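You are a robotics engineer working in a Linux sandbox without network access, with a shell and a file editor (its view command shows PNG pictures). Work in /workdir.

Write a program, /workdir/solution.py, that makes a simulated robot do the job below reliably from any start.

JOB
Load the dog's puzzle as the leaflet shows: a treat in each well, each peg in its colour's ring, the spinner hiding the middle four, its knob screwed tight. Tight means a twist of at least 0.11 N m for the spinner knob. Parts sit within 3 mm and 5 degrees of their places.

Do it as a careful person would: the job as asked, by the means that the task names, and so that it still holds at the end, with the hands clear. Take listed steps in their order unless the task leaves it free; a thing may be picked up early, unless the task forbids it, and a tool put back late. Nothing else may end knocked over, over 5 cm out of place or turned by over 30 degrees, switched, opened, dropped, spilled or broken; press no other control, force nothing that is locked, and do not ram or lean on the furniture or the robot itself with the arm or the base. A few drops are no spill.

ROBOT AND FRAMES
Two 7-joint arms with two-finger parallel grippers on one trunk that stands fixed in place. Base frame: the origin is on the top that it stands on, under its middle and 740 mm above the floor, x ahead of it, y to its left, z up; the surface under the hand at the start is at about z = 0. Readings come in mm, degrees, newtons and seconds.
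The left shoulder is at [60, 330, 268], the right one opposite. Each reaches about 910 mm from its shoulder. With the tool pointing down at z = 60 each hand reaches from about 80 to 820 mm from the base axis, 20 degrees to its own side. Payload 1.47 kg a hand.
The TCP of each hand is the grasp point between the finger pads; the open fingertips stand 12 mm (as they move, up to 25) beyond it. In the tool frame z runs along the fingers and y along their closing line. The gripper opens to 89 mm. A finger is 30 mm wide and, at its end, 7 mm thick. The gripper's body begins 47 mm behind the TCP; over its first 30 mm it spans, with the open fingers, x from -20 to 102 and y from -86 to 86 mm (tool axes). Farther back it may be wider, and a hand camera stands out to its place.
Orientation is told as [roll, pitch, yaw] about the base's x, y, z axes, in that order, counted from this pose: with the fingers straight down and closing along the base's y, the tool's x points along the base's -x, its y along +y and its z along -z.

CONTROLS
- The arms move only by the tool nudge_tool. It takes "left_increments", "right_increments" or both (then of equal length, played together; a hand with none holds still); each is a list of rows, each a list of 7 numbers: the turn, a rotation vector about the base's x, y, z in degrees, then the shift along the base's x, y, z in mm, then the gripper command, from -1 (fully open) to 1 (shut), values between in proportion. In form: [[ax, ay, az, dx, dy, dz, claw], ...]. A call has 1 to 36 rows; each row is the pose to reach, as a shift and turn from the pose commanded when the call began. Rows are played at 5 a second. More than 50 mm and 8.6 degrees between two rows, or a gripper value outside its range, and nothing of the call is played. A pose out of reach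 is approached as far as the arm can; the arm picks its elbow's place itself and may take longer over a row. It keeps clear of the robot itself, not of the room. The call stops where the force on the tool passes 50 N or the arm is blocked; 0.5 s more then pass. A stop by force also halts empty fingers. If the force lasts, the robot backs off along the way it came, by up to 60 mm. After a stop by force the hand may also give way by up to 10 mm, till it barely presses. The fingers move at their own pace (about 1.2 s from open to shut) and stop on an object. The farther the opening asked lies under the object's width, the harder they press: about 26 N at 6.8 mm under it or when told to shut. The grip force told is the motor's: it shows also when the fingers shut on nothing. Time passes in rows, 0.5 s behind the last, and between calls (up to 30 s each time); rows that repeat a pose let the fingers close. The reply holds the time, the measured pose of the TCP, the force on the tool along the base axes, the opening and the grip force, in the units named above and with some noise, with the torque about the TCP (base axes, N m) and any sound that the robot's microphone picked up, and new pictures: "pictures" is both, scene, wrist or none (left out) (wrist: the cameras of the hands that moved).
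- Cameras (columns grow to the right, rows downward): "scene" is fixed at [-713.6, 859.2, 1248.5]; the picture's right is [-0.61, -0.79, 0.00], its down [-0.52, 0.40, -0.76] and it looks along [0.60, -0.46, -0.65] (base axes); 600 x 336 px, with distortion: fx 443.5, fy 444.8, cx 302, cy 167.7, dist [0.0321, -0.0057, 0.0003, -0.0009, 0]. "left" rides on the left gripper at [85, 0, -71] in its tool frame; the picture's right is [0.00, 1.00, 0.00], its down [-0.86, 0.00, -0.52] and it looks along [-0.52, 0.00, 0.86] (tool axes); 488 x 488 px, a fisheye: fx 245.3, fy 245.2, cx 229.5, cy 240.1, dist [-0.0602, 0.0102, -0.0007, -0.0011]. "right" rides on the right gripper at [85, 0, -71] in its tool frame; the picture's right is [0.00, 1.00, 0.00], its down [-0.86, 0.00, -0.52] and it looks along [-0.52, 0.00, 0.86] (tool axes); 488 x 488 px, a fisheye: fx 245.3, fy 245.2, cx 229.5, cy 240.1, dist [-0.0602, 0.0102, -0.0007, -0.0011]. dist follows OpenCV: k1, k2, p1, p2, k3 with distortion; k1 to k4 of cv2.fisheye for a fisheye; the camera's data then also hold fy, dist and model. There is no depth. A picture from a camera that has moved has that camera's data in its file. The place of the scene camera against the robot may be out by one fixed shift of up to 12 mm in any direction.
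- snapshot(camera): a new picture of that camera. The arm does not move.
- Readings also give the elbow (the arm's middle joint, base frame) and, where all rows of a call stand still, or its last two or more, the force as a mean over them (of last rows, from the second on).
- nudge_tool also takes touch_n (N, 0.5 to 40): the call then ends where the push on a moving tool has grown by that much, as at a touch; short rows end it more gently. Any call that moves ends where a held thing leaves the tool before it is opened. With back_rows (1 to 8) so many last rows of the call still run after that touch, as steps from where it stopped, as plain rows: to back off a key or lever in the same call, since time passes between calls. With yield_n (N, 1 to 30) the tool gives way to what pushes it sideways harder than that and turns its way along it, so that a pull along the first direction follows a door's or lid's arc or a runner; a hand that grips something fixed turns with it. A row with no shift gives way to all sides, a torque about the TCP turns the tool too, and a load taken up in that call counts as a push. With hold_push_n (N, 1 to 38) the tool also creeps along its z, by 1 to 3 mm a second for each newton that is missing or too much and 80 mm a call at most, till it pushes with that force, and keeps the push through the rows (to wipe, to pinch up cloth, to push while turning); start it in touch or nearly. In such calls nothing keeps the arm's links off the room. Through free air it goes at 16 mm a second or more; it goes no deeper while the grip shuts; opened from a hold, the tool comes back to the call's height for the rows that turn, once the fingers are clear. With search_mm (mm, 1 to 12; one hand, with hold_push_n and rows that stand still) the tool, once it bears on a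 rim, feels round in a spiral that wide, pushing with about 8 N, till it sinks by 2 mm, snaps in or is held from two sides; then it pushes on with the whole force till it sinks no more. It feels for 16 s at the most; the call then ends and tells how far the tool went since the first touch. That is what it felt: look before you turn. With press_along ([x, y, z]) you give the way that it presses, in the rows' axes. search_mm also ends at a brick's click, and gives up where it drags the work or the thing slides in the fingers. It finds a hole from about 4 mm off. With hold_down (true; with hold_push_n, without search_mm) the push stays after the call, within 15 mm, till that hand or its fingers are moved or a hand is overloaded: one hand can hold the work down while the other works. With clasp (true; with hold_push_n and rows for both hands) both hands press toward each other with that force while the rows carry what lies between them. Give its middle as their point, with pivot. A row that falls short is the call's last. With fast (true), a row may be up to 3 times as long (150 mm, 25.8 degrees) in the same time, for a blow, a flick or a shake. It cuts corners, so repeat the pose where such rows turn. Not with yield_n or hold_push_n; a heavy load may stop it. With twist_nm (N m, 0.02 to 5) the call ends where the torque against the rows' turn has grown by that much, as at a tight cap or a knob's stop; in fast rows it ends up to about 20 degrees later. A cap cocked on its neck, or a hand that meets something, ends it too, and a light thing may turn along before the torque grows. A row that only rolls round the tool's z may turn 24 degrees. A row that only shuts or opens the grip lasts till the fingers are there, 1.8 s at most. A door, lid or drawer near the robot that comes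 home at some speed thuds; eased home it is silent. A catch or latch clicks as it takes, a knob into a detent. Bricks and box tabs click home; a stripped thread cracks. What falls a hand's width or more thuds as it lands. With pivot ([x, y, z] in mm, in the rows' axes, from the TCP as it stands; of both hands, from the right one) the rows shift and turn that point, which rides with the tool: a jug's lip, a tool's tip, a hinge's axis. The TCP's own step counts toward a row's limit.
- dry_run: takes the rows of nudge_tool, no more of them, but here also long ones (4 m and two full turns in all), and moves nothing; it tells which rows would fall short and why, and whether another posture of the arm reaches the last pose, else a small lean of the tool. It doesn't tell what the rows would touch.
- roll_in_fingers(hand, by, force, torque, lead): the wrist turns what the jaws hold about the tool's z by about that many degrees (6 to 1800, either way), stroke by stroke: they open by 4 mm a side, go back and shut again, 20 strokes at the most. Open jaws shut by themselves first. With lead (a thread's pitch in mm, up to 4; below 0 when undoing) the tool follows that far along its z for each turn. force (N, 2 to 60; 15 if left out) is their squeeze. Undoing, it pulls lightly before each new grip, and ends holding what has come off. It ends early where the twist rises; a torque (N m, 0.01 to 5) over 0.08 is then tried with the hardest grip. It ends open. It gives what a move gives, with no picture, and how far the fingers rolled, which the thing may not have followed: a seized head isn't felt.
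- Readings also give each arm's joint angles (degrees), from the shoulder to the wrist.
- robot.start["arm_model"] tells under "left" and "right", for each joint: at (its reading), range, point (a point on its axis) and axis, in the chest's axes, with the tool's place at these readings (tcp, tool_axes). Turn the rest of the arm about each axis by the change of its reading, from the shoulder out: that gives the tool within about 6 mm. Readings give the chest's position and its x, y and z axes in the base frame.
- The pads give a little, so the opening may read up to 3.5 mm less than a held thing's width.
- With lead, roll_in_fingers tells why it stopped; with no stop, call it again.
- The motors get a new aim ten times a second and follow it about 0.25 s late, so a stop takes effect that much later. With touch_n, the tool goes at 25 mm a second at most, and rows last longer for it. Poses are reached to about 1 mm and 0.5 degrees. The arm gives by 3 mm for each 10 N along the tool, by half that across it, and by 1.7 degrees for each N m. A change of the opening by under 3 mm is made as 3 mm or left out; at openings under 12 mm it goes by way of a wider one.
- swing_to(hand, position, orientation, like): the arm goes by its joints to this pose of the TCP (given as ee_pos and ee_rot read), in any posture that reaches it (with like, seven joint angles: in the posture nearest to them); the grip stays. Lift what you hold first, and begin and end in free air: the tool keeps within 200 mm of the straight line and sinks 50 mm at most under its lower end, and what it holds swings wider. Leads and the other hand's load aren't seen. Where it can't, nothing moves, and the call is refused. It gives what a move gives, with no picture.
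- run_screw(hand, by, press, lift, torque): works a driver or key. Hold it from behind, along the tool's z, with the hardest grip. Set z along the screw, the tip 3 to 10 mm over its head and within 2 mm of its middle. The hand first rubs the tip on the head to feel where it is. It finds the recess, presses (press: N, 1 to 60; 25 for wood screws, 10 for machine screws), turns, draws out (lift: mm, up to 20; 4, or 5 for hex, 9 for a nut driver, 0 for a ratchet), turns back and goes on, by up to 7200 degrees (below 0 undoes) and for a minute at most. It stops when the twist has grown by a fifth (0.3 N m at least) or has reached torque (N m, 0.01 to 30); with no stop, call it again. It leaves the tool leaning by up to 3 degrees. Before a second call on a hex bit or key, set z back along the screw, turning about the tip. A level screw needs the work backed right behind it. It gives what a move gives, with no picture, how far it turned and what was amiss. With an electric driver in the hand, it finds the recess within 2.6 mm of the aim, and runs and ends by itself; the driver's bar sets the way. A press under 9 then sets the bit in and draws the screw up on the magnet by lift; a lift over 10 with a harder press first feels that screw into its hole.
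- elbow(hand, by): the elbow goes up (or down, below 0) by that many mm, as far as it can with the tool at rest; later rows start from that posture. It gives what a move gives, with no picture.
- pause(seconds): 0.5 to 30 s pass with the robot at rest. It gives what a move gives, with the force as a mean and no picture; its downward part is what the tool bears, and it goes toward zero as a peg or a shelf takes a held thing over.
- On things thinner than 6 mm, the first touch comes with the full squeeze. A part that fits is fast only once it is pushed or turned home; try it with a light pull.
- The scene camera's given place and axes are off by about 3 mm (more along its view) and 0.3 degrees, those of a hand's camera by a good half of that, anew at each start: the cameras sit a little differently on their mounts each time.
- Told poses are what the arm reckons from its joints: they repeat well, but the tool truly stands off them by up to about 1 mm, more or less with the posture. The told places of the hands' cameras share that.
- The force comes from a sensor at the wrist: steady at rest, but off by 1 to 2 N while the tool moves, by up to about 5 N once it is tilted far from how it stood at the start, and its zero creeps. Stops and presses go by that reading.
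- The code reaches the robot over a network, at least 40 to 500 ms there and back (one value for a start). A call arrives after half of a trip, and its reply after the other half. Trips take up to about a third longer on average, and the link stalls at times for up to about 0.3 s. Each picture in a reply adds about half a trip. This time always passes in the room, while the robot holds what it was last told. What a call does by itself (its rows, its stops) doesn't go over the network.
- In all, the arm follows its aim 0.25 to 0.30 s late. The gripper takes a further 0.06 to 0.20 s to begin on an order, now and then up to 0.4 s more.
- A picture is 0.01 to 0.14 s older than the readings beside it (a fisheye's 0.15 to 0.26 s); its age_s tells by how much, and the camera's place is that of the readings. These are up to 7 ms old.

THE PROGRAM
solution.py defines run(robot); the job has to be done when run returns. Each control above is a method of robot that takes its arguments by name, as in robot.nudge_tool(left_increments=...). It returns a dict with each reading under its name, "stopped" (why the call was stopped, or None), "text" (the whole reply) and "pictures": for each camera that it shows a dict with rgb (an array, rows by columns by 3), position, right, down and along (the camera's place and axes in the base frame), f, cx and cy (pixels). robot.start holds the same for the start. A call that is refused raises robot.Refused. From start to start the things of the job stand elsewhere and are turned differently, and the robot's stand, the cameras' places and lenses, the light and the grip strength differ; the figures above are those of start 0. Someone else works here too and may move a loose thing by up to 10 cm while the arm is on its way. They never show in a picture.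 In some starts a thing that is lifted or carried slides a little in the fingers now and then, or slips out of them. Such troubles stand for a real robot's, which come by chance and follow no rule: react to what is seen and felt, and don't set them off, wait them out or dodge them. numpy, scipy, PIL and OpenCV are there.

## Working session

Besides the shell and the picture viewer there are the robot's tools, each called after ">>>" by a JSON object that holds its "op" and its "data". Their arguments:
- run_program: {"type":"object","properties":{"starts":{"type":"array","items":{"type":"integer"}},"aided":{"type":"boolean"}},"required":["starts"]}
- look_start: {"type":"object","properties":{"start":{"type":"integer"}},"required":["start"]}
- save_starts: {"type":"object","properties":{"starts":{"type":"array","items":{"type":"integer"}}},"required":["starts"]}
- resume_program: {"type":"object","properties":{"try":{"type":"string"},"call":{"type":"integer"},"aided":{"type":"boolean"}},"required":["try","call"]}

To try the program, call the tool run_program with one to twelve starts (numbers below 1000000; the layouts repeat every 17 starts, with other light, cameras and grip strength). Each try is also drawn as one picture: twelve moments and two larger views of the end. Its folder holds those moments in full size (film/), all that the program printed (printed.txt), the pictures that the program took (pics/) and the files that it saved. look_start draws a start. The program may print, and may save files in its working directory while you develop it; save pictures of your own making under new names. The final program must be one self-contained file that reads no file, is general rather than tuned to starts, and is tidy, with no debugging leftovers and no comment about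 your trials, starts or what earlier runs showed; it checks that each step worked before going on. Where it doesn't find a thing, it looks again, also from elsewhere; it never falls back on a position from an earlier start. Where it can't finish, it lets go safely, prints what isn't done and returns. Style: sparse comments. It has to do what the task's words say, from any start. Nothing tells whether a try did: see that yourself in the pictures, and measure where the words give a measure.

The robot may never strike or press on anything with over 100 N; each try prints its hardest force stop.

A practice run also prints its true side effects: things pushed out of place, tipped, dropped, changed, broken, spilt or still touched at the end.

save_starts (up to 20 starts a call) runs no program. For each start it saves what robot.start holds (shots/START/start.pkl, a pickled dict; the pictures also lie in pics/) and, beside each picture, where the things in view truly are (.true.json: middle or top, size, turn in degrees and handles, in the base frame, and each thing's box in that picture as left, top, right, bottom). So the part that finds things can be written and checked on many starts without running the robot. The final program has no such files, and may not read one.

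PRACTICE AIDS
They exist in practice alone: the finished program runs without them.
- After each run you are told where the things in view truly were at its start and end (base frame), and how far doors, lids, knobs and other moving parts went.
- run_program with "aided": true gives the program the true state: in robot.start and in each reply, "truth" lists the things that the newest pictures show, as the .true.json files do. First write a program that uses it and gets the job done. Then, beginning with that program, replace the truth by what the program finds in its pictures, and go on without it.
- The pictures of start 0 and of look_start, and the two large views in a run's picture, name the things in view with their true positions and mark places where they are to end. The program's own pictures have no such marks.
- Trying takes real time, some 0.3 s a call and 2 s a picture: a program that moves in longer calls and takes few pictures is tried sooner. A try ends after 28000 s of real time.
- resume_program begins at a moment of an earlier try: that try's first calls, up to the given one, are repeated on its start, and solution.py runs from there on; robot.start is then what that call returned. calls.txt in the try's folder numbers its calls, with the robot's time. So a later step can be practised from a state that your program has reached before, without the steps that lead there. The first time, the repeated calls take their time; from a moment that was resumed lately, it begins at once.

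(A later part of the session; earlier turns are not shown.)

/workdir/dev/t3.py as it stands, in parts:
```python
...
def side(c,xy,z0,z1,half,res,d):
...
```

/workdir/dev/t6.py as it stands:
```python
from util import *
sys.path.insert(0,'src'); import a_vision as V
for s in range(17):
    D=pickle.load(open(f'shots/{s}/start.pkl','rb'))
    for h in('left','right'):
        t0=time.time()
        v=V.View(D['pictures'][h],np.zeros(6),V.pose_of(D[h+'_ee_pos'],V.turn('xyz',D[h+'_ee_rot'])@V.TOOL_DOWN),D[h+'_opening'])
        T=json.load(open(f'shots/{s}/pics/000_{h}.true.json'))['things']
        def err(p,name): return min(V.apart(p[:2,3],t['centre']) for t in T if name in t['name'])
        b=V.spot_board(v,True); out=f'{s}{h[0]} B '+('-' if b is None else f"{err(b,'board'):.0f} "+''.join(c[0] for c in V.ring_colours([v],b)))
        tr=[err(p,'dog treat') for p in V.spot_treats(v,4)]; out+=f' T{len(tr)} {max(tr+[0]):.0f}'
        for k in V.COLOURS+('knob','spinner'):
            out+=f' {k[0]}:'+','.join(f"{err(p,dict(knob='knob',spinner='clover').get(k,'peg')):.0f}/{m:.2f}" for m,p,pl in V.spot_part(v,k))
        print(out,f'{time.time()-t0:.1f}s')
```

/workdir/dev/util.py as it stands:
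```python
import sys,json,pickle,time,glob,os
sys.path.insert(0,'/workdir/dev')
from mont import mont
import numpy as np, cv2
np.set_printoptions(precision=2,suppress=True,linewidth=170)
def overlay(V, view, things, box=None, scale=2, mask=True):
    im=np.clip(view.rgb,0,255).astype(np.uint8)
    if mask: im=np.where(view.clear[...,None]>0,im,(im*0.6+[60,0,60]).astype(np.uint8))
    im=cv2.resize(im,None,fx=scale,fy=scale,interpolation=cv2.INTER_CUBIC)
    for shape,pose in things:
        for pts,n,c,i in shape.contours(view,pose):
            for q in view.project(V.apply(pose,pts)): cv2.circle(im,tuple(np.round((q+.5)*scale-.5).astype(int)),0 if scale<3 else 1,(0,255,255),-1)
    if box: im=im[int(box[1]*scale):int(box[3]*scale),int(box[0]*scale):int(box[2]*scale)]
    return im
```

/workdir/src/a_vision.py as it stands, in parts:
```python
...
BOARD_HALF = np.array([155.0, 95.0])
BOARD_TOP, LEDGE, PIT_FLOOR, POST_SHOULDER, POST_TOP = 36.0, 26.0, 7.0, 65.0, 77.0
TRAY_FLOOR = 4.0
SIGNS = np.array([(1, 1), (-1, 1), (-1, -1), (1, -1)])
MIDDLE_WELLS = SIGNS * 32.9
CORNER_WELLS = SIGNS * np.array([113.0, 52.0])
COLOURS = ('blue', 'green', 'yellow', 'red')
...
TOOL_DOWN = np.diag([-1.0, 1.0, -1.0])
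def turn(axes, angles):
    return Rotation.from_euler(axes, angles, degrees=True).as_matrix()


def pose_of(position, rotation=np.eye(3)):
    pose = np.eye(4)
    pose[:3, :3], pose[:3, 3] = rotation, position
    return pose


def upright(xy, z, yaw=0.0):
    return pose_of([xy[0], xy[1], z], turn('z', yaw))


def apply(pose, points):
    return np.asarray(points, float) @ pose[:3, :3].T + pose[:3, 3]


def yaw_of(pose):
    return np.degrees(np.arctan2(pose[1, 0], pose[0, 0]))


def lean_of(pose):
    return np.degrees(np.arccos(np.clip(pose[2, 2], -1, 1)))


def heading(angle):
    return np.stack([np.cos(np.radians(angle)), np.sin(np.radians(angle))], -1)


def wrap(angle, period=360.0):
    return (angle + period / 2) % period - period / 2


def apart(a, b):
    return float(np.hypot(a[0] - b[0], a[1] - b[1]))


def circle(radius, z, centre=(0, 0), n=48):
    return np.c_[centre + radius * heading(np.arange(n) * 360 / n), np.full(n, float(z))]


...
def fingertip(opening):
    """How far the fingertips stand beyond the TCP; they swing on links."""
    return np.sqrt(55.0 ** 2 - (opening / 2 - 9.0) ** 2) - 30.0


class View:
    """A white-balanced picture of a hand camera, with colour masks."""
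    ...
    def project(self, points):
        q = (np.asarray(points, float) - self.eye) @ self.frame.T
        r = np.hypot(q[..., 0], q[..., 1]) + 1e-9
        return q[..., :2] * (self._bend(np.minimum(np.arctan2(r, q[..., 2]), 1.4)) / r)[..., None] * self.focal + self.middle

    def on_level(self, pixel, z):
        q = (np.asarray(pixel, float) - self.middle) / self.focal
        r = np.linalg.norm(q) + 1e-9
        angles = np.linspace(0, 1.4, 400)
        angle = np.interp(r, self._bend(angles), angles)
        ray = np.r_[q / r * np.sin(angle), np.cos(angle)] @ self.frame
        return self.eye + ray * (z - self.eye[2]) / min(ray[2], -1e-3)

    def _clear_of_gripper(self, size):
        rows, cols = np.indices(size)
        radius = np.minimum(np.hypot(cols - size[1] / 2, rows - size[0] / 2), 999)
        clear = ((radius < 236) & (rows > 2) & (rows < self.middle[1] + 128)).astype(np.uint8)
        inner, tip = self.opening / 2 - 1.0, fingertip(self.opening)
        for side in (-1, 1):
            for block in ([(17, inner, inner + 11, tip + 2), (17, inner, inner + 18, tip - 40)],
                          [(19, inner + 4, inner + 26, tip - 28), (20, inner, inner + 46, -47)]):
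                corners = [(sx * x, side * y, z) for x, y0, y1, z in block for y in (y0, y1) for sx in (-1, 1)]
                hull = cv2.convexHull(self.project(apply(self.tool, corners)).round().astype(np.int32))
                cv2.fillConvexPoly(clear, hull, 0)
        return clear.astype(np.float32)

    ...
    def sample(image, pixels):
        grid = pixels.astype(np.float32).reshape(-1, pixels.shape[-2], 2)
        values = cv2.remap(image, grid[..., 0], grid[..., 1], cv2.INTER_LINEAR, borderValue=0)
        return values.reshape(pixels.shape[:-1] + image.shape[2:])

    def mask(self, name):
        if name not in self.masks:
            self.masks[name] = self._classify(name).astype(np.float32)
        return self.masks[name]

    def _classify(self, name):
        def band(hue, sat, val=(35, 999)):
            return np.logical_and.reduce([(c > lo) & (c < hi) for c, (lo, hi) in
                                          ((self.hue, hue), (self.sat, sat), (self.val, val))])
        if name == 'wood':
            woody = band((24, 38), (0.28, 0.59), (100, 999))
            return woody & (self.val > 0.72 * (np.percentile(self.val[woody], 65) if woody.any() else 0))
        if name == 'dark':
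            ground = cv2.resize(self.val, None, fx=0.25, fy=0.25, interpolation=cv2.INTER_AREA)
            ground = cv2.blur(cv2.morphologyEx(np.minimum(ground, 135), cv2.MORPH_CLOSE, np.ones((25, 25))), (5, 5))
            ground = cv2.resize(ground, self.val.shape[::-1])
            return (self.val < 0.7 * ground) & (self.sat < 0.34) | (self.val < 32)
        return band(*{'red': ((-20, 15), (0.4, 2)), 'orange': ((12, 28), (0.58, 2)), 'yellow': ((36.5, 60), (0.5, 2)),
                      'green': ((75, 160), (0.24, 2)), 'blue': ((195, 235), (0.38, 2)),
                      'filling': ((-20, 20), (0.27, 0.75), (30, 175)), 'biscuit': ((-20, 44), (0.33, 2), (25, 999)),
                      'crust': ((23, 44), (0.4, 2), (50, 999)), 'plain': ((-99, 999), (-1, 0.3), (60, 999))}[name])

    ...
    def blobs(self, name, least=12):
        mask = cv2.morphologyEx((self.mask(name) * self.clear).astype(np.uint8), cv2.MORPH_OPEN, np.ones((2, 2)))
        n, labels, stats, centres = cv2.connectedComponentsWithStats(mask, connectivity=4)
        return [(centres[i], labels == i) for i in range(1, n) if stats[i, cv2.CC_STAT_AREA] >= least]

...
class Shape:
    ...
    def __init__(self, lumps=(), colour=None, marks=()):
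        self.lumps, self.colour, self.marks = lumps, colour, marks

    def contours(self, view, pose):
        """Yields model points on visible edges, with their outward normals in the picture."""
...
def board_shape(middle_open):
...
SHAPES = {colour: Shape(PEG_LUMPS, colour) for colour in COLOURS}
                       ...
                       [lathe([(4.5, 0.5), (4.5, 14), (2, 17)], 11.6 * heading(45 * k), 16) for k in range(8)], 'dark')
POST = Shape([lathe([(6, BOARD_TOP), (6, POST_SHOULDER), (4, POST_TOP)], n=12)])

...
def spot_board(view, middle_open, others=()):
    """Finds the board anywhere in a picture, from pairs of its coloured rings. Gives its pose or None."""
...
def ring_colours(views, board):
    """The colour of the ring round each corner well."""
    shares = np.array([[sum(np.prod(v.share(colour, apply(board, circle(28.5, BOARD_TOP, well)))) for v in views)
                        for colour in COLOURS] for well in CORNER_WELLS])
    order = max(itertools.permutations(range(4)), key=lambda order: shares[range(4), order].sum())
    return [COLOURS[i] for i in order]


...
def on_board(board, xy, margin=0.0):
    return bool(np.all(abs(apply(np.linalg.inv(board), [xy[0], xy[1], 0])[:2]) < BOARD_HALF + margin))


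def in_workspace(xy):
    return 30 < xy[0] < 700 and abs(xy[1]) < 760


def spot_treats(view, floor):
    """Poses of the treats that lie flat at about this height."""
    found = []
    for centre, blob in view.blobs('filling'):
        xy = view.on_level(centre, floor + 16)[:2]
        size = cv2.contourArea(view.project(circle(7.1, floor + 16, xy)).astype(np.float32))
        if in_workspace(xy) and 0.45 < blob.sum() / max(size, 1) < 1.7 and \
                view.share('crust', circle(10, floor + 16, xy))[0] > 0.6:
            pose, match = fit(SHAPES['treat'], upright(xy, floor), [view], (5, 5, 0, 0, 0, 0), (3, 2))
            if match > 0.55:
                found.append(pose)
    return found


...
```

View /workdir/dev/a.png

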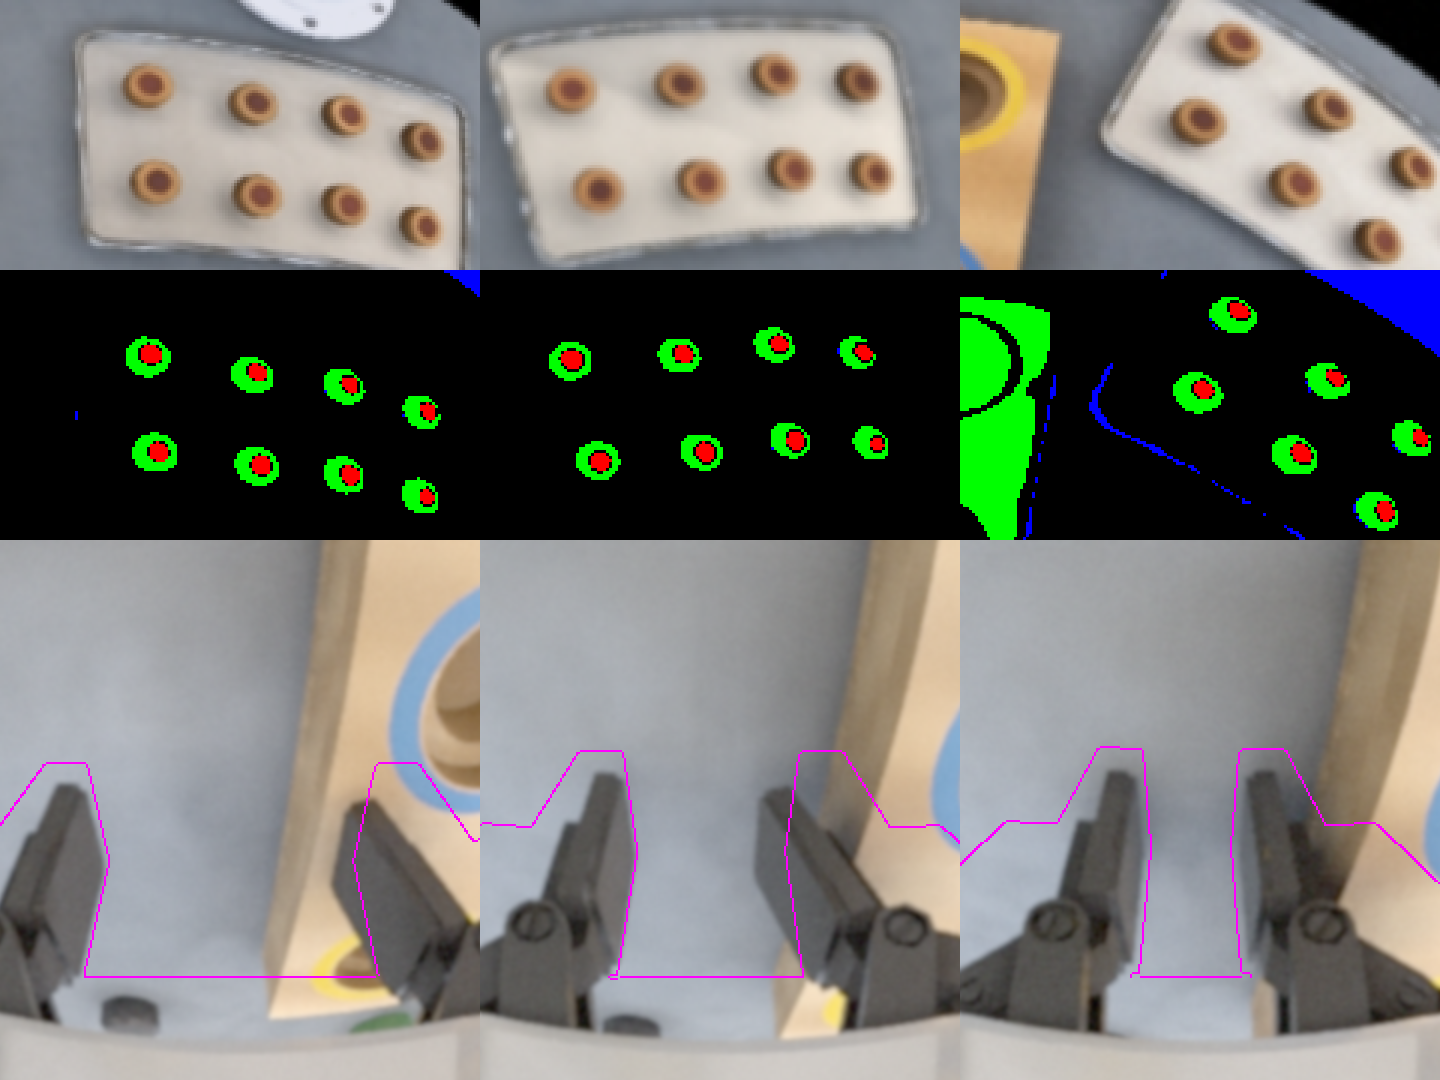

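```bash
cd /workdir; python3 - <<'EOF'
s=open('src/a_vision.py').read()
s=s[:s.index('def spot_treats')]+'''def spot_treats(view, board):
    """Poses of the treats that lie flat: in a well, on the board, or else at about the tray's height."""
    wells = [] if board is None else apply(board, np.c_[np.vstack([MIDDLE_WELLS, CORNER_WELLS]), np.zeros(8)])
    found = []
    for centre, blob in view.blobs('filling'):
        floor = TRAY_FLOOR
        if any(apart(view.on_level(centre, PIT_FLOOR + 16), well) < 6 for well in wells):
            floor = PIT_FLOOR
        elif board is not None and on_board(board, view.on_level(centre, BOARD_TOP + 16)):
            floor = BOARD_TOP
        xy = view.on_level(centre, floor + 16)[:2]
        size = cv2.contourArea(view.project(circle(7.1, floor + 16, xy)).astype(np.float32))
        if in_workspace(xy) and 0.4 < blob.sum() / max(size, 1) < 1.6 \\
                and view.share('filling', circle(3.5, floor + 16, xy))[0] > 0.8 \\
                and view.share('crust', circle(10, floor + 16, xy))[0] > 0.55 \\
                and (floor != TRAY_FLOOR or view.share('biscuit', circle(24, floor + 8, xy))[0] < 0.4):
            found.append(upright(xy, floor))
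    return found


def spot_part(view, kind):
    """Poses at which a peg, the knob or the spinner seems to stand on the table, the likeliest last."""
    shape, found = SHAPES[kind], []
    period = SYMMETRY.get(kind)
    for centre, blob in view.blobs(shape.colour, 40):
        xy = view.on_level(centre, 7 if kind == 'spinner' else 0.42 * shape.height)[:2]
        if not in_workspace(xy):
            continue

        def seen(pose):
            return view.cover([(shape, pose)]) * view.clear > 0

        def overlap(pose):
            cover = seen(pose)
            return np.sum(cover & blob) / np.sum(cover | blob)
        if not 0.55 < blob.sum() / max(seen(upright(xy, 0)).sum(), 1) < 1.6:
            continue
        pose = max((upright(xy, 0, yaw) for yaw in (np.arange(0, period, period / 9) if period else [0])), key=overlap)
        pose, match = fit(shape, pose, [view], (15, 15, 0, 0, 0, 20 if period else 0))
        around = (view.cover([(shape, pose)], 7) - view.cover([(shape, pose)], 3)) * view.clear
        if match > 0.55 and overlap(pose) > 0.68 and np.sum(around * view.mask('table')) > 0.35 * around.sum():
            found.append((match * overlap(pose), pose))
    return [pose for _, pose in sorted(found, key=lambda entry: entry[0])]
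'''
s=s.replace(", 'plain': ((-99, 999), (-1, 0.3), (60, 999))}[name])","}[name])")
s=s.replace("        if name == 'dark':","        if name == 'table':\n            return (self.rgb[..., 2] > 0.93 * self.rgb[..., 0]) & (self.sat < 0.3) & (self.val > 45)\n        if name == 'dark':")
s=s.replace("        self.lumps, self.colour, self.marks = lumps, colour, marks\n","        self.lumps, self.colour, self.marks = lumps, colour, marks\n        self.height = max([lump[:, 2].max() for lump in lumps], default=0.0)\n")
s=s.replace("POST = Shape","SYMMETRY = {'spinner': 90, 'knob': 45}\nPOST = Shape")
s=s.replace("np.minimum(np.hypot(cols - size[1] / 2, rows - size[0] / 2), 999)","np.hypot(cols - size[1] / 2, rows - size[0] / 2)")
s=s.replace("[(17, inner, inner + 11, tip + 2), (17, inner, inner + 18, tip - 40)]","[(15.5, inner, inner + 10, tip + 1), (17, inner, inner + 16, tip - 40)]")
open('src/a_vision.py','w').write(s)
EOF
cat > src/b_arm.py <<'EOF'


# A stance is [x, y, z, yaw, tilt] of the TCP; a positive tilt leans the wrist toward the camera's side.
TRAVEL_Z = 145.0
FULL_OPENING = 89.0
FREE_RADIUS = 260.0


class Trouble(Exception):
    """A step did not work."""


def tool_pose(stance):
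    return pose_of(stance[:3], turn('yz', [-stance[4], stance[3]]) @ TOOL_DOWN)


def at_height(stance, z):
    return np.r_[stance[:2], z, stance[3:]]


def line(a, b, step=40.0, swing=8.0):
    count = int(max(np.linalg.norm((b - a)[:3]) / step, np.linalg.norm((b - a)[3:]) / swing)) + 1
    return list(np.linspace(a, b, count + 1)[1:])


def gripper_spheres(opening):
    half, tip = opening / 2, fingertip(opening)
    pairs = [(11, half + 3.5, tip - 4, 4.5), (9, half + 6, tip - 22, 8), (6, half + 14, tip - 42, 14),
             (0, half + 24, -50, 18), (0, 25, -85, 38)]
    return np.array([(sx * x, sy * y, z, r) for x, y, z, r in pairs for sx, sy in SIGNS] +
                    [(50, 0, -85, 16), (84, 0, -68, 20), (0, 0, -130, 42), (0, 0, -190, 48), (0, 0, -247, 50)])


class Arm:
    def __init__(self, robot, name):
        self.robot, self.name = robot, name
        self.side = 1 if name == 'left' else -1
        self.base = np.array([60.0, 330.0 * self.side])
        self.reply = robot.start
        self.aim = self.tool()
        self.asked_opening = FULL_OPENING
        self.mount = np.zeros(6)
        self.calibrated = self.parked = False

    def read(self, key):
        return np.array(self.reply[f'{self.name}_{key}'], float)

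    def tool(self):
        return pose_of(self.read('ee_pos'), turn('xyz', self.read('ee_rot')) @ TOOL_DOWN)

    def bearing(self, xy):
        return np.degrees(np.arctan2(xy[1] - self.base[1], xy[0] - self.base[0]))

    def yaw_for(self, xy, roll):
        """The yaw at which the wrist is rolled this far (0 to 360) from the camera facing the arm's own foot."""
        return self.bearing(xy) + self.side * roll

    def roll_of(self, stance):
        return self.side * (stance[3] - self.bearing(stance))

    def stance(self):
        tool = self.tool()
        yaw = np.degrees(np.arctan2(-tool[0, 1], tool[1, 1]))
        near = self.yaw_for(tool[:2, 3], self.read('joint angles')[6] + 180)
        return np.r_[tool[:3, 3], near + wrap(yaw - near), np.degrees(np.arcsin(-tool[2, 0]))]

    def wrist_reach(self, stance):
        """About how far the wrist is from the shoulder at this stance."""
        axis, outward = tool_pose(stance)[:3, 2], np.r_[heading(self.bearing(stance)), 0]
        across = outward - axis * (outward @ axis)
        return np.linalg.norm(stance[:3] - 247 * axis - 76 * across / np.linalg.norm(across) - np.r_[self.base, 268])

    def _rows(self, stances):
        claw = float(np.clip(1 - 2 * self.asked_opening / FULL_OPENING, -1, 1))
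        return {f'{self.name}_increments': [
            [*Rotation.from_matrix(pose[:3, :3] @ self.aim[:3, :3].T).as_rotvec(degrees=True).tolist(),
             *(pose[:3, 3] - self.aim[:3, 3]).tolist(), claw] for pose in map(tool_pose, stances)]}

    def take(self, reply):
        self.reply, self.parked = reply, False
        self.aim = self.tool()

    def play(self, stances, picture=False, **options):
        """Plays the stances; tells whether the last one was reached."""
        for i in range(0, len(stances), 36):
            chunk = stances[i:i + 36]
            if picture and i + 36 >= len(stances):
                options['pictures'] = 'wrist'
            self.take(self.robot.nudge_tool(**self._rows(chunk), **options))
            goal = tool_pose(chunk[-1])
            if self.reply['stopped'] or np.linalg.norm(goal[:3, 3] - self.aim[:3, 3]) > 4 \
                    or lean_of(goal.T @ self.aim) > 2.5 or abs(yaw_of(goal.T @ self.aim)) > 3:
                return False
        return True

    def move(self, goal, step=40.0, **options):
        return self.play(line(self.stance(), np.array(goal, float), step), **options)

    def settle(self, goal, within=0.25):
        """Goes to a nearby stance, and corrects until the reading agrees."""
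        for _ in range(4):
            self.play(line(self.stance(), goal, 20) + [goal])
            if apart(self.stance(), goal) < within:
                break

    def grip(self, opening):
        self.asked_opening = opening
        self.play([self.stance()] * 2)
        return float(self.read('opening'))

    def view(self):
        if self.name not in self.reply['pictures']:
            self.reply = {**self.reply, 'pictures': self.robot.snapshot(camera=self.name)['pictures']}
        return View(self.reply['pictures'][self.name], self.mount, self.tool(), float(self.read('opening')))

    def route(self, goal):
        """Stances up to travelling height, across, clear of the arm's own foot, and to above the goal."""
        start = self.stance()
        first, last = at_height(start, max(start[2], TRAVEL_Z)), at_height(goal, max(goal[2], TRAVEL_Z))
        if np.linalg.norm(last[:2] - first[:2]) < 25 and abs(last[3] - first[3]) < 25:
            return line(start, first) + line(first, last)

        def outward(stance):
            if apart(stance, self.base) >= FREE_RADIUS:
                return stance
            return np.r_[self.base + FREE_RADIUS * heading(self.bearing(stance)), stance[2:4], 0]
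        a, b = outward(first), outward(last)
        across = line(a, b, 34, 6.5)
        for share, stance in zip(np.linspace(0, 1, len(across) + 1)[1:], across):
            stance[:2] = outward(stance)[:2]
            stance[3] = self.yaw_for(stance, self.roll_of(a) + share * (self.roll_of(b) - self.roll_of(a)))
        stops = [start, first, a, *across, last]
        return [s for p, q in zip(stops, stops[1:]) if np.abs(q - p).max() > 0.01 for s in line(p, q)] or [last]

    def can_reach(self, stances):
        picks = np.unique(np.linspace(0, len(stances) - 1, 30).round().astype(int))
        try:
            return 'short' not in self.robot.dry_run(**self._rows([stances[i] for i in picks]))['text']
        except self.robot.Refused:
            return False

    def travel(self, goal):
        """Goes to above the goal."""
        path = self.route(goal)
        return self.play(path + [path[-1]])

    def raise_elbow(self):
        if abs(self.read('joint angles')[2]) > 45 and apart(self.stance(), self.base) > 230:
            try:
                self.take(self.robot.elbow(hand=self.name, by=300))
            except self.robot.Refused:
                pass

    def lookout(self, x, y, z=260.0):
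        xy = np.array([x, y * self.side])
        return np.r_[xy, z, self.yaw_for(xy, max(20.0, -self.side * self.bearing(xy))), 0]

    def park(self):
        if not self.parked:
            goal = self.lookout(320, 450)
            self.raise_elbow()
            self.parked = self.travel(goal)
EOF
cat > src/c_task.py <<'EOF'


# For each kind of part: its width in the grip, and how far above its foot the fingertips reach down.
GRIPS = {'treat': (26.0, 7.0), 'spinner': (32.0, 10.0), 'knob': (30.5, 4.0), **{colour: (30.0, 27.0) for colour in COLOURS}}
LOOKOUTS = [(330, 330), (330, 110), (300, 520), (240, 60), (430, 400)]
TRIES = 6


class Puzzle:
    def __init__(self, robot):
        self.robot = robot
        self.arms = [Arm(robot, 'left'), Arm(robot, 'right')]
        self.board = self.colours = None
        self.seen = {kind: [] for kind in GRIPS}
        self.fitted = {}

    # Seeing

    def fitted_shapes(self):
        return [(POST, self.board)] + [(SHAPES[kind], self.board @ pose) for kind, pose in self.fitted.items()]

    def see_board(self, view, held=(), focus=None):
        """Measures the board anew in this view; tells whether it was seen."""
        middle_open = 'spinner' not in self.fitted

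        def refine(guess):
            others = [(POST, guess), *held] + [(SHAPES[kind], guess @ pose) for kind, pose in self.fitted.items()]
            return fit(board_shape(middle_open), guess, [view], (8, 8, 0.5, 0.1, 0.1, 4), others=others, focus=focus)
        pose, match = (None, 0) if self.board is None else refine(self.board)
        if match < 0.7:
            guess = spot_board(view, middle_open, held)
            if guess is not None:
                if self.board is not None and abs(wrap(yaw_of(guess) - yaw_of(self.board))) > 90:
                    guess = guess @ upright((0, 0), 0, 180)
                pose, match = max((pose, match), refine(guess), key=lambda result: result[1])
        if match < 0.55:
            return False
        anchor = np.r_[(0, 0) if focus is None else focus, BOARD_TOP]
        yaw = yaw_of(pose)
        self.board = upright((apply(pose, anchor) - turn('z', yaw) @ anchor)[:2], 0, yaw)
        return True

    def note(self, view):
        """Remembers the loose parts in this view, and gives them."""
        found = {kind: spot_part(view, kind) for kind in GRIPS if kind != 'treat' and kind not in self.fitted}
        found['treat'] = [pose for pose in spot_treats(view, self.board) if pose[2, 3] != PIT_FLOOR]
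        for kind, poses in found.items():
            for pose in poses:
                self.forget(kind, pose)
                self.seen[kind].append(pose)
        return found

    def forget(self, kind, pose):
        self.seen[kind] = [p for p in self.seen[kind] if apart(p[:2, 3], pose[:2, 3]) > 22]

    def survey(self, enough):
        """Looks over the table from one place after another until enough() holds."""
        for x, y in LOOKOUTS:
            for arm in self.arms:
                if enough():
                    return
                self.clear_way(arm)
                goal = arm.lookout(x, y)
                if arm.travel(goal):
                    view = arm.view()
                    self.see_board(view)
                    self.note(view)

    def calibrate(self, arm):
        """Finds how the hand's camera sits, by looking at the board from three sides."""
        self.clear_way(arm)
        views = []
        for roll, z in ((40, 190), (100, TRAVEL_Z), (170, TRAVEL_Z), (240, TRAVEL_Z)):
            middle = self.board[:2, 3]
            yaw = arm.yaw_for(middle, roll)
            if arm.travel(np.r_[middle + 25 * heading(yaw), z, yaw, 0]):
                before, view = self.board, arm.view()
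                if self.see_board(view):
                    views = views + [view] if apart(before[:2, 3], self.board[:2, 3]) < 9 else [view]
                    self.note(view)
        if len(views) >= 3:
            mount, match = calibrate(views, self.board, 'spinner' not in self.fitted)
            if match > 0.6:
                arm.mount, arm.calibrated = mount, True
                self.colours = self.colours or ring_colours(views, self.board)

    # Choosing stances

    def clear_way(self, arm):
        for other in self.arms:
            if other is not arm:
                other.park()

    def crowding(self, stance, opening, ignore=None, over_board=False):
        """A penalty that grows as the hand comes near anything."""
        spheres = gripper_spheres(opening)
        centres, radii = apply(tool_pose(stance), spheres[:, :3]), spheres[:, 3]
        columns = [(*arm.base, 76, 330) for arm in self.arms] + [(0, 0, 62, 999), (*self.board[:2, 3], 6, POST_TOP)]
        parts = [(kind, pose) for kind, poses in self.seen.items() for pose in poses] + \
                [(kind, self.board @ pose) for kind, pose in self.fitted.items()]
        for kind, pose in parts:
            if ignore is None or apart(pose[:2, 3], ignore) > 15:
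                tiers = {'treat': [(13, 16)], 'knob': [(16, 19)], 'spinner': [(72, 7), (16, 28)]}.get(kind, [(23, 18), (15, 51)])
                columns += [(*pose[:2, 3], radius, pose[2, 3] + top) for radius, top in tiers]
        gaps = [np.min(np.hypot(np.maximum(np.hypot(*(centres[:, :2] - (x, y)).T) - radius, 0),
                                np.maximum(centres[:, 2] - top, 0)) - radii) for x, y, radius, top in columns]
        if not over_board:
            outside = abs(apply(np.linalg.inv(self.board), centres)) - np.r_[BOARD_HALF, BOARD_TOP]
            gaps.append(np.min(np.linalg.norm(np.maximum(outside, 0), axis=1) - radii))
        # The leaflet leans back behind the parts.
        foot = max(530.0, stance[0] + 45)
        gaps.append(np.min((foot + 0.5 * centres[:, 2] - centres[:, 0]) * 0.89 - radii))
        return float(np.sum(np.maximum(15 - np.array(gaps), 0) ** 2) / 10)

    def strain(self, arm, stance):
        """A penalty for stances at the limits of the arm or far from where it is."""
        reach = [arm.wrist_reach(stance), arm.wrist_reach(at_height(stance, TRAVEL_Z))]
        roll = arm.roll_of(stance)
        return max(0, max(reach) - 615) + max(0, 150 - min(reach)) + 0.3 * max(0, abs(roll - 180) - 145) + \
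            0.01 * abs(roll - arm.roll_of(arm.stance()))

    @staticmethod
    def grasp_stance(kind, pose, yaw, tilt):
        width, low = GRIPS[kind]
        low = max(low, 2 + 14 * np.sin(np.radians(tilt)))
        depth = (SHAPES[kind].height - low) / 2
        pad = tool_pose([0, 0, 0, yaw, tilt])[:3, 2] * (fingertip(width) - depth)
        return np.r_[pose[:3, 3] + [0, 0, low + depth] - pad, yaw, tilt]

    @staticmethod
    def snap_yaw(kind, pose, yaw):
        """The nearest yaw at which each pad meets two lobes of the knob."""
        return yaw + wrap(yaw_of(pose) + 22.5 - yaw, 45) if kind == 'knob' else yaw

    def grasps(self, kind, pose, target):
        """(penalty, arm, stance) for the ways to take a part, the best first."""
        xy, options = pose[:2, 3], []
        for arm in self.arms:
            radius = apart(xy, arm.base)
            tilt = 0.0 if radius > 222 else min(4 + (222 - radius) * 0.19, 27.0)
            detour = 25 * (apart(target, arm.base) > 690) + 10 * (not arm.calibrated) + 0.3 * tilt + \
                0.1 * max(0, -arm.side * xy[1] - 120)
            for roll in (range(20, 341, 10) if tilt == 0 else range(165, 196, 15)):
                stance = self.grasp_stance(kind, pose, self.snap_yaw(kind, pose, arm.yaw_for(xy, roll)), tilt)
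                options.append((detour + self.strain(arm, stance) + self.crowding(stance, GRIPS[kind][0] + 16, xy), arm, stance))
        return sorted(options, key=lambda option: option[0])

    def approach(self, options):
        """Travels to above the first of these stances that the arm can reach."""
        tried = []
        for _, arm, stance in options:
            if len(tried) >= 8:
                break
            if any(a is arm and abs(yaw - stance[3]) < 14 for a, yaw in tried):
                continue
            tried.append((arm, stance[3]))
            self.clear_way(arm)
            arm.raise_elbow()
            path = arm.route(stance)
            if arm.can_reach(path + line(path[-1], stance)) and arm.travel(stance):
                return arm, stance
        raise Trouble('no way to reach it')

    # Taking a part

    def pick(self, kind, target):
        """Takes a part of this kind and lifts it. Gives the arm, and the part's pose in the tool's frame."""
        self.survey(lambda: self.seen[kind])
        if not self.seen[kind]:
            raise Trouble('not found')
        pose = self.seen[kind][-1]
        if kind == 'treat':
            pose = max(self.seen[kind], key=lambda p: min(apart(p[:2, 3], arm.base) for arm in self.arms))
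        shape, (width, _) = SHAPES[kind], GRIPS[kind]
        for _ in range(4):
            options = self.grasps(kind, pose, target)
            if not options[0][1].calibrated:
                self.calibrate(options[0][1])
            for arm in self.arms:
                arm.asked_opening = width + 24
            arm, stance = self.approach(options)
            far = arm.view()
            self.forget(kind, pose)
            found = self.note(far)[kind]
            if not found:
                raise Trouble('not where it was')
            expected, pose = pose, min(found, key=lambda p: apart(p[:2, 3], pose[:2, 3]))
            if apart(expected[:2, 3], pose[:2, 3]) < 15:
                break
        else:
            raise Trouble('it keeps moving')
        spin = 20 * (kind in SYMMETRY)
        stance = self.grasp_stance(kind, pose, stance[3], stance[4])
        rise = shape.height - GRIPS[kind][1] + 12
        arm.move(at_height(stance, stance[2] + rise))
        near = arm.view()
        self.forget(kind, pose)
        if kind == 'treat':
            pose = fit(shape, pose, [far, near], (5, 5, 5, 0, 0, 0))[0]
            pose[2, 3] = min((0.0, TRAY_FLOOR, BOARD_TOP), key=lambda z: abs(z - pose[2, 3]))
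        pose, match = fit(shape, pose, [near], (5, 5, 0, 0, 0, spin))
        if match < 0.5:
            self.note(near)
            raise Trouble('not where it was')
        stance = self.grasp_stance(kind, pose, self.snap_yaw(kind, pose, stance[3]), stance[4])
        arm.asked_opening = width + 14
        arm.settle(at_height(stance, stance[2] + rise - 4), 0.6)
        arm.move(stance, 5, touch_n=5)
        if arm.stance()[2] > stance[2] + 2.5:
            self.seen[kind].append(pose)
            raise Trouble('the fingers met something')
        opening = arm.grip(0)
        view = arm.view()
        held, match = fit(shape, pose, [view], (3, 3, 0, 0, 0, spin), (5, 3, 2))
        if abs(opening - width + 1.5) > 4 or match < 0.4:
            arm.grip(width + 14)
            self.seen[kind].append(pose)
            raise Trouble('no good grip')
        return arm, np.linalg.inv(view.tool) @ held

    def holding(self, arm, kind):
        return abs(arm.read('opening') - GRIPS[kind][0] + 1.5) < 5

    def see_held(self, view, kind, held):
        """The held part's pose in the tool's frame, measured anew."""
        frame = turn('z', yaw_of(view.tool @ pose_of((0, 0, 0), TOOL_DOWN)))
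        pose, match = fit(SHAPES[kind], view.tool @ held, [view], (3, 0.5, 0, 0, 0, 5 * (kind in SYMMETRY)), (5, 3, 2), frame=frame)
        return np.linalg.inv(view.tool) @ pose

    # Putting a part in its place

    def site(self, spot, z):
        return apply(self.board, np.r_[spot, z])

    @staticmethod
    def placing_stance(held, point, yaw):
        """The stance at which the held part stands upright with its foot at this point."""
        tilt = np.degrees(np.arctan2(-held[0, 2], -held[2, 2]))
        return np.r_[point - tool_pose([0, 0, 0, yaw, tilt])[:3, :3] @ held[:3, 3], yaw, tilt]

    def spinner_yaw(self, held, yaw):
        """The nearest yaw of the hand at which the spinner's leaves lie over the wells."""
        return yaw + wrap(yaw_of(self.board) - yaw_of(tool_pose(self.placing_stance(held, np.zeros(3), yaw)) @ held), 90)

    def bring(self, arm, kind, held, spot, hover, seat):
        """Carries the part to above its place on the board. Gives its pose in the tool's frame."""
        for _ in range(4):
            point, options = self.site(spot, seat), []
            rolls = range(20, 341, 10) if kind != 'knob' else [180 - arm.side * -150]
            for roll in rolls:
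                yaw = arm.yaw_for(point, roll)
                stance = self.placing_stance(held, point, self.spinner_yaw(held, yaw) if kind == 'spinner' else yaw)
                eye = apply(tool_pose(stance), [85, 0, -71])
                blind = 0.03 * apart(eye, self.board[:2, 3])
                options.append((self.strain(arm, stance) + self.crowding(stance, GRIPS[kind][0] + 12, point, True) + blind, arm, stance))
            try:
                stance = self.approach(sorted(options, key=lambda option: option[0]))[1]
            finally:
                if not self.holding(arm, kind):
                    raise Trouble('it slipped out')
            view = arm.view()
            held = self.see_held(view, kind, held)
            if not self.see_board(view, [(SHAPES[kind], view.tool @ held)]):
                self.board = None
                raise Trouble('the board is not in sight')
            if apart(point, self.site(spot, seat)) < 15:
                break
        return self.align(arm, kind, held, spot, hover)

    def align(self, arm, kind, held, spot, z):
        """Centres the part over its place with its foot at this height, by what the camera sees of both."""
        def goal():
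            yaw = arm.stance()[3]
            return self.placing_stance(held, self.site(spot, z), self.spinner_yaw(held, yaw) if kind == 'spinner' else yaw)
        for _ in range(3):
            stance = goal()
            arm.play(line(arm.stance(), stance, 25) + [stance])
            if not self.holding(arm, kind):
                raise Trouble('it slipped out')
            view = arm.view()
            held = self.see_held(view, kind, held)
            if not self.see_board(view, [(SHAPES[kind], view.tool @ held)], spot):
                raise Trouble('the board is not in sight')
            if apart(goal(), arm.stance()) < 2.5:
                break
        if apart(goal(), arm.stance()) > 0.25:
            arm.settle(goal())
        return held

    def lower(self, arm, held, spot, z, force):
        """Lowers the part until its foot is at this height or it touches; gives the height of its foot."""
        arm.move(self.placing_stance(held, self.site(spot, z), arm.stance()[3]), 3, touch_n=force)
        return (arm.tool() @ held)[2, 3]

    def let_go(self, arm, kind):
        arm.grip(GRIPS[kind][0] + 12)
        arm.move(at_height(arm.stance(), TRAVEL_Z))

    def put_treat(self, well):
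        arm, held = self.pick('treat', self.site(well, 0))
        held = self.bring(arm, 'treat', held, well, BOARD_TOP + 6, BOARD_TOP - 6)
        stance = arm.stance()
        tips = apply(tool_pose(stance), [(x, 0, fingertip(26)) for x in (-14, 14)])[:, 2].min()
        self.lower(arm, held, well, (arm.tool() @ held)[2, 3] - (tips - BOARD_TOP - 0.5), 2)
        self.let_go(arm, 'treat')
        if not self.treat_in(arm.view(), well):
            raise Trouble('the treat is not in its well')

    def treat_in(self, view, well):
        self.see_board(view)
        return any(pose[2, 3] == PIT_FLOOR and apart(pose[:2, 3], self.site(well, 0)) < 6 for pose in spot_treats(view, self.board))

    def put_on(self, kind, spot, mouth, seat):
        arm, held = self.pick(kind, self.site(spot, 0))
        held = self.bring(arm, kind, held, spot, mouth + 6, seat)
        for _ in range(4):
            if self.lower(arm, held, spot, seat - 2, 4) < seat + 2:
                break
            held = self.align(arm, kind, held, spot, mouth + 3)
        else:
            raise Trouble('it does not go in')
        self.fitted[kind] = np.linalg.inv(self.board) @ arm.tool() @ held
        self.seen[kind] = []
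        self.let_go(arm, kind)
        arm.view()

    def put_knob(self):
        spot = np.zeros(2)
        arm, held = self.pick('knob', self.site(spot, 0))
        held = self.bring(arm, 'knob', held, spot, POST_TOP + 5, POST_SHOULDER)
        self.lower(arm, held, spot, POST_TOP - 6, 3)
        arm.view()
        start = arm.stance()
        for k in range(5):
            arm.play(line(arm.stance(), arm.stance() - [0, 0, 0, 58, 0], swing=12), hold_push_n=4, twist_nm=0.1)
        arm.view()
        for _ in range(3):
            arm.take(self.robot.roll_in_fingers(hand=arm.name, by=1800, force=15, torque=0.15, lead=1.5))
            print(arm.reply['text'])
            if 'twist' in arm.reply['text']:
                break
        self.fitted['knob'] = upright(spot, POST_SHOULDER)
        self.let_go(arm, 'knob')
        arm.view()

    def work(self):
        self.survey(lambda: self.board is not None and len(self.seen['treat']) >= 8 and all(self.seen.values()))
        for well in MIDDLE_WELLS:
            self.put_treat(well)
        self.put_on('spinner', np.zeros(2), POST_TOP, BOARD_TOP)
        self.put_knob()
        for well in CORNER_WELLS:
            self.put_treat(well)
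        for colour in COLOURS:
            self.put_on(colour, CORNER_WELLS[self.colours.index(colour)], BOARD_TOP, LEDGE)


def run(robot):
    Puzzle(robot).work()
EOF
cat > src/z_debug.py <<'EOF'


import pickle as _pk, sys as _sys, traceback as _tb
np.set_printoptions(precision=2, suppress=True, linewidth=200)
class _Rec:
    def __init__(s, robot):
        s.r, s.log, s.Refused, s.start, s.n = robot, [('start', None, robot.start)], robot.Refused, robot.start, 0
    def __getattr__(s, name):
        def call(**k):
            s.n += 1
            who = '<'.join(f.name for f in _tb.extract_stack()[-2:-8:-1] if f.name not in ('work', 'run', 'play', '<lambda>', 'attempt', '_run0'))
            try: R = getattr(s.r, name)(**k)
            except s.Refused as e:
                s.log.append((name, k, str(e))); print(f'#{s.n} REFUSED', name, e); raise
            s.log.append((name, k, R))
            h = 'left' if 'left_increments' in k or k.get('hand') == 'left' or k.get('camera') == 'left' else 'right'
            o = {a: b for a, b in k.items() if 'incr' not in a and a != 'hand'}
            if name == 'dry_run':
                if 'short' in R['text']: print(f'#{s.n} dry', R['text'][:200])
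            elif name != 'snapshot':
                ex = [f'{a}: {b}' for a, b in R.items() if not a.startswith(('left_', 'right_', 'chest', 'text', 'pictures', 'truth', 'stopped')) and a != 't' and 'allow' not in a]
                print(f"#{s.n} t{R['t']} {h[0]} {who} {o or ''} p{R[h+'_ee_pos']} r{R[h+'_ee_rot']} F{R[h+'_force']} T{R[h+'_ft_torque'][2]} w{R[h+'_opening']}/{R[h+'_gripper_force']} J3={R[h+'_joint angles'][2]}", (R['stopped'] or '')[:90], *ex)
            return R
        return call
_fit0, _cal0 = fit, calibrate
def fit(shape, pose, views, spread, *a, **k):
    p, m = _fit0(shape, pose, views, spread, *a, **k)
    who = _sys._getframe(1).f_code.co_name
    if not who.startswith('spot_'):
        nm = [n for n, s in SHAPES.items() if s is shape] or ['board']
        print(f'   fit {who} {nm[0]} {p[:3, 3]} yaw {yaw_of(p):.1f} lean {lean_of(p):.1f} d{p[:3, 3] - pose[:3, 3]} m{m:.2f}')
    return p, m
def calibrate(*a):
    r = _cal0(*a); print('   calibrate', r); return r
_run0 = run
def run(robot):
    rec = _Rec(robot)
    try: _run0(rec)
    except Exception: _tb.print_exc(file=_sys.stdout)
    finally:
        if not getattr(robot, 'replay', False):
            for n, k, R in rec.log:
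                if isinstance(R, dict):
                    for p in R.get('pictures', {}).values(): p['rgb'] = None if getattr(rec, 'small', False) else p['rgb']
            _pk.dump(rec.log, open('log.pkl', 'wb'))
        print('\n' * 2 + '.' * 2500)
EOF
cat > build.sh <<'EOF'
#!/bin/bash
cd /workdir
cat src/a_vision.py src/b_arm.py src/c_task.py > solution.py
[ "$1" = final ] || cat src/z_debug.py >> solution.py
python3 -c "import ast;ast.parse(open('solution.py').read())"
EOF
chmod +x build.sh; ./build.sh
sed -i 's/V.spot_treats(v,4)/V.spot_treats(v,b)/; s/\/{m:.2f}" for m,p,pl in/" for p in/' dev/t6.py; python3 dev/t6.py | cut -c1-60 | paste - - 
```

```text
0l B - T8 3 b: g:6 y: r: k: s:0 0.1s	0r B 4 yrgb T0 0 b:7 g:5 y:3 r:3 k: s:6 0.2s
1l B 3 gbyr T2 2 b:6 g:7 y:9 r: k:8 s:3 0.2s	1r B 0 yrgb T0 0 b:2 g:2 y:1 r:6 k:1 s:7 0.2s
2l B 2 ygrb T1 1 b:2 g:2 y: r:1 k: s:2 0.3s	2r B 3 yrgb T0 0 b:5 g:1 y:3 r:1 k:2 s:2 0.3s
3l B 1 ygrb T5 4 b: g: y:2 r:2 k: s:3 0.2s	3r B 2 yrgb T0 0 b:4 g:1 y: r:1 k:1 s:6 0.2s
4l B 1 yrgb T7 1 b: g: y: r: k: s:1 0.2s	4r B 4 gbyr T0 0 b:5 g:7 y:4 r:5 k:6 s:10 0.2s
5l B 2 gbyr T1 4 b: g:1 y: r: k:0 s:3 0.2s	5r B 3 yrgb T0 0 b:2 g:2 y:3 r:1 k:3 s:10 0.2s
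6l B 2 yrgb T3 2 b:5 g: y:8 r: k: s:2 0.2s	6r B 2 yrgb T0 0 b: g:1 y:0 r:2 k:1 s:0 0.2s
7l B 1 yrgb T3 1 b: g:1 y: r:1 k: s:2 0.2s	7r B 4 yrgb T0 0 b:2 g:4 y:10 r:4 k: s:6 0.3s
8l B 1 gbyr T7 406 b: g: y: r: k: s:2 0.1s	8r B 2 gbyr T0 0 b: g:2 y:3 r:4 k:3 s:8 0.3s
9l B 2 gbyr T2 3 b:1 g: y: r:1 k:3 s:2 0.2s	9r B 2 yrgb T0 0 b:1 g:3 y:1 r:1 k:0 s:7 0.3s
10l B 6 gbyr T4 3 b:6 g: y: r: k: s:5 0.3s	10r B 1 yrgb T0 0 b:2 g:1 y: r: k:1 s:3 0.2s
11l B 3 yrgb T1 2 b:3 g: y: r: k:5 s:2 0.2s	11r B 3 gbyr T0 0 b:6 g: y:3 r:4 k: s:2 0.2s
12l B 1 gbyr T1 1 b:3 g: y: r: k: s:1 0.2s	12r B 3 yrgb T0 0 b: g: y:2 r:3 k: s:1 0.2s
13l B 2 gbyr T5 1 b:3 g:3 y: r: k:2 s:1 0.3s	13r B 3 yrgb T0 0 b:5 g:4 y: r:4 k:5 s:5 0.2s
14l B 1 yrgb T5 3 b: g: y: r: k: s:3 0.2s	14r B 0 yrgb T0 0 b: g:0 y:2 r:1 k:1 s:9 0.3s
15l B 1 yrgb T3 2 b: g:2 y: r: k: s:1 0.3s	15r B 3 yrgb T0 0 b:3 g:4 y:4 r:5 k: s:5 0.3s
16l B 0 yrgb T0 0 b: g:4 y:1 r: k: s:1 0.2s	16r B 2 gbyr T0 0 b:4 g:2 y:1 r:3 k:3 s:10 0.3s
```

```bash
cd /workdir; python3 - <<'EOF'
s=open('src/a_vision.py').read()
a=s.index("        if in_workspace(xy) and 0.4 < blob.sum()"); b=s.index("    return found\n\n\ndef spot_part")
s=s[:a]+'''        if not in_workspace(xy) or not 0.3 < blob.sum() / max(size, 1) < 1.7:
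            continue
        core, rim, around = circle(2.5, floor + 16, xy), circle(10, floor + 16, xy), circle(26, floor + 8, xy)
        hues = [np.median(view.sample(view.hue, view.project(loop))) for loop in (core, rim)]
        alone = floor != TRAY_FLOOR or view.share('biscuit', around)[0] < 0.4 and (xy[0] < 480 or view.share('table', around)[0] > 0.5)
        if alone and hues[0] < 20 and max(23, hues[0] + 7) < hues[1] < 40 and view.share('biscuit', rim)[0] > 0.8:
            found.append(upright(xy, floor))
'''+s[b:]
s=s.replace("'filling': ((-20, 20), (0.27, 0.75), (30, 175))","'filling': ((-20, 22), (0.27, 0.75), (30, 185))").replace("\n                      'crust': ((23, 44), (0.4, 2), (50, 999))}","}").replace("(25, 999)),}","(25, 999))}")
open('src/a_vision.py','w').write(s)
EOF
python3 dev/t6.py | cut -d' ' -f1,5,6 | paste - - - - - - - -; ./build.sh
```

```text
0l 3 b:	0r T1 167	1l T3 231	1r T0 0	2l T1 1	2r T0 0	3l T3 3	3r T0 0
4l T5 1	4r T1 330	5l T0 0	5r T0 0	6l T3 2	6r T0 0	7l T1 1	7r T0 0
8l T2 2	8r T0 0	9l T3 4	9r T2 201	10l T8 3	10r T0 0	11l T1 1	11r T0 0
12l T4 1	12r T0 0	13l T4 1	13r T1 153	14l T4 3	14r T1 178	15l T1 2	15r T0 0
16l T0 0	16r T0 0						
```

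>>> {"op": "run_program", "data": {"starts": [9]}}

```text
start 9: the program ran to its end; ended at 51 s after 26 calls; force stops 0; side effects: none; picture: runs/005_start9/film.png
truly, at the start (base frame, mm): dog puzzle board middle [333.0, -16.0, 39.0], turned -95.0 degrees; dog treat middle [317.0, 446.0, 12.0], turned -115.0 degrees; dog treat middle [290.0, 397.0, 12.0], turned -115.0 degrees; dog treat middle [270.0, 343.0, 12.0], turned -115.0 degrees; dog treat middle [241.0, 291.0, 12.0], turned -115.0 degrees; dog treat middle [369.0, 420.0, 12.0], turned -115.0 degrees; dog treat middle [343.0, 371.0, 12.0], turned -115.0 degrees; dog treat middle [322.0, 320.0, 12.0], turned -115.0 degrees; dog treat middle [295.0, 268.0, 12.0], turned -115.0 degrees; puzzle peg middle [422.0, -257.0, 26.0], turned -172.0 degrees; puzzle peg middle [252.0, -238.0, 26.0], turned 44.0 degrees; puzzle peg middle [320.0, -406.0, 26.0], turned -54.0 degrees; puzzle peg middle [504.0, -160.0, 26.0], turned -132.0 degrees; clover spinner middle [536.0, 376.0, 14.0], turned 177.0 degrees; spinner knob middle [528.0, -296.0, 10.0], turned 5.0 degrees; treat tin middle [306.0, 357.0, 5.0], turned -115.0 degrees
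truly, at the end (base frame, mm): dog puzzle board middle [333.0, -16.0, 39.0], turned -95.0 degrees; dog treat middle [317.0, 446.0, 12.0], turned -115.0 degrees; dog treat middle [290.0, 397.0, 12.0], turned -115.0 degrees; dog treat middle [270.0, 343.0, 12.0], turned -115.0 degrees; dog treat middle [241.0, 291.0, 12.0], turned -115.0 degrees; dog treat middle [369.0, 420.0, 12.0], turned -115.0 degrees; dog treat middle [343.0, 371.0, 12.0], turned -115.0 degrees; dog treat middle [322.0, 320.0, 12.0], turned -115.0 degrees; dog treat middle [295.0, 268.0, 12.0], turned -115.0 degrees; puzzle peg middle [422.0, -257.0, 26.0], turned -172.0 degrees; puzzle peg middle [252.0, -238.0, 26.0], turned 44.0 degrees; puzzle peg middle [320.0, -406.0, 26.0], turned -54.0 degrees; puzzle peg middle [504.0, -160.0, 26.0], turned -132.0 degrees; clover spinner middle [536.0, 376.0, 14.0], turned 177.0 degrees; spinner knob middle [528.0, -296.0, 10.0], turned 5.0 degrees; leaflet middle [666.0, -43.0, 133.0], turned -88.0 degrees
...............................................................................................................................................................................................................................................................................................................................................................................................................................................................................................................................................................................................................................................................................................................................................................................................................................................................................................................................................................................................................................................................................................................................................................................................................................................................................................................................................................................................................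....................................................................................................................................................................................................................................................................................................................................................................................................................................................................................................................................................................................................................................................................................................................................................................................................................................................................................................................................................................................................................................................................................................................................................................................
```

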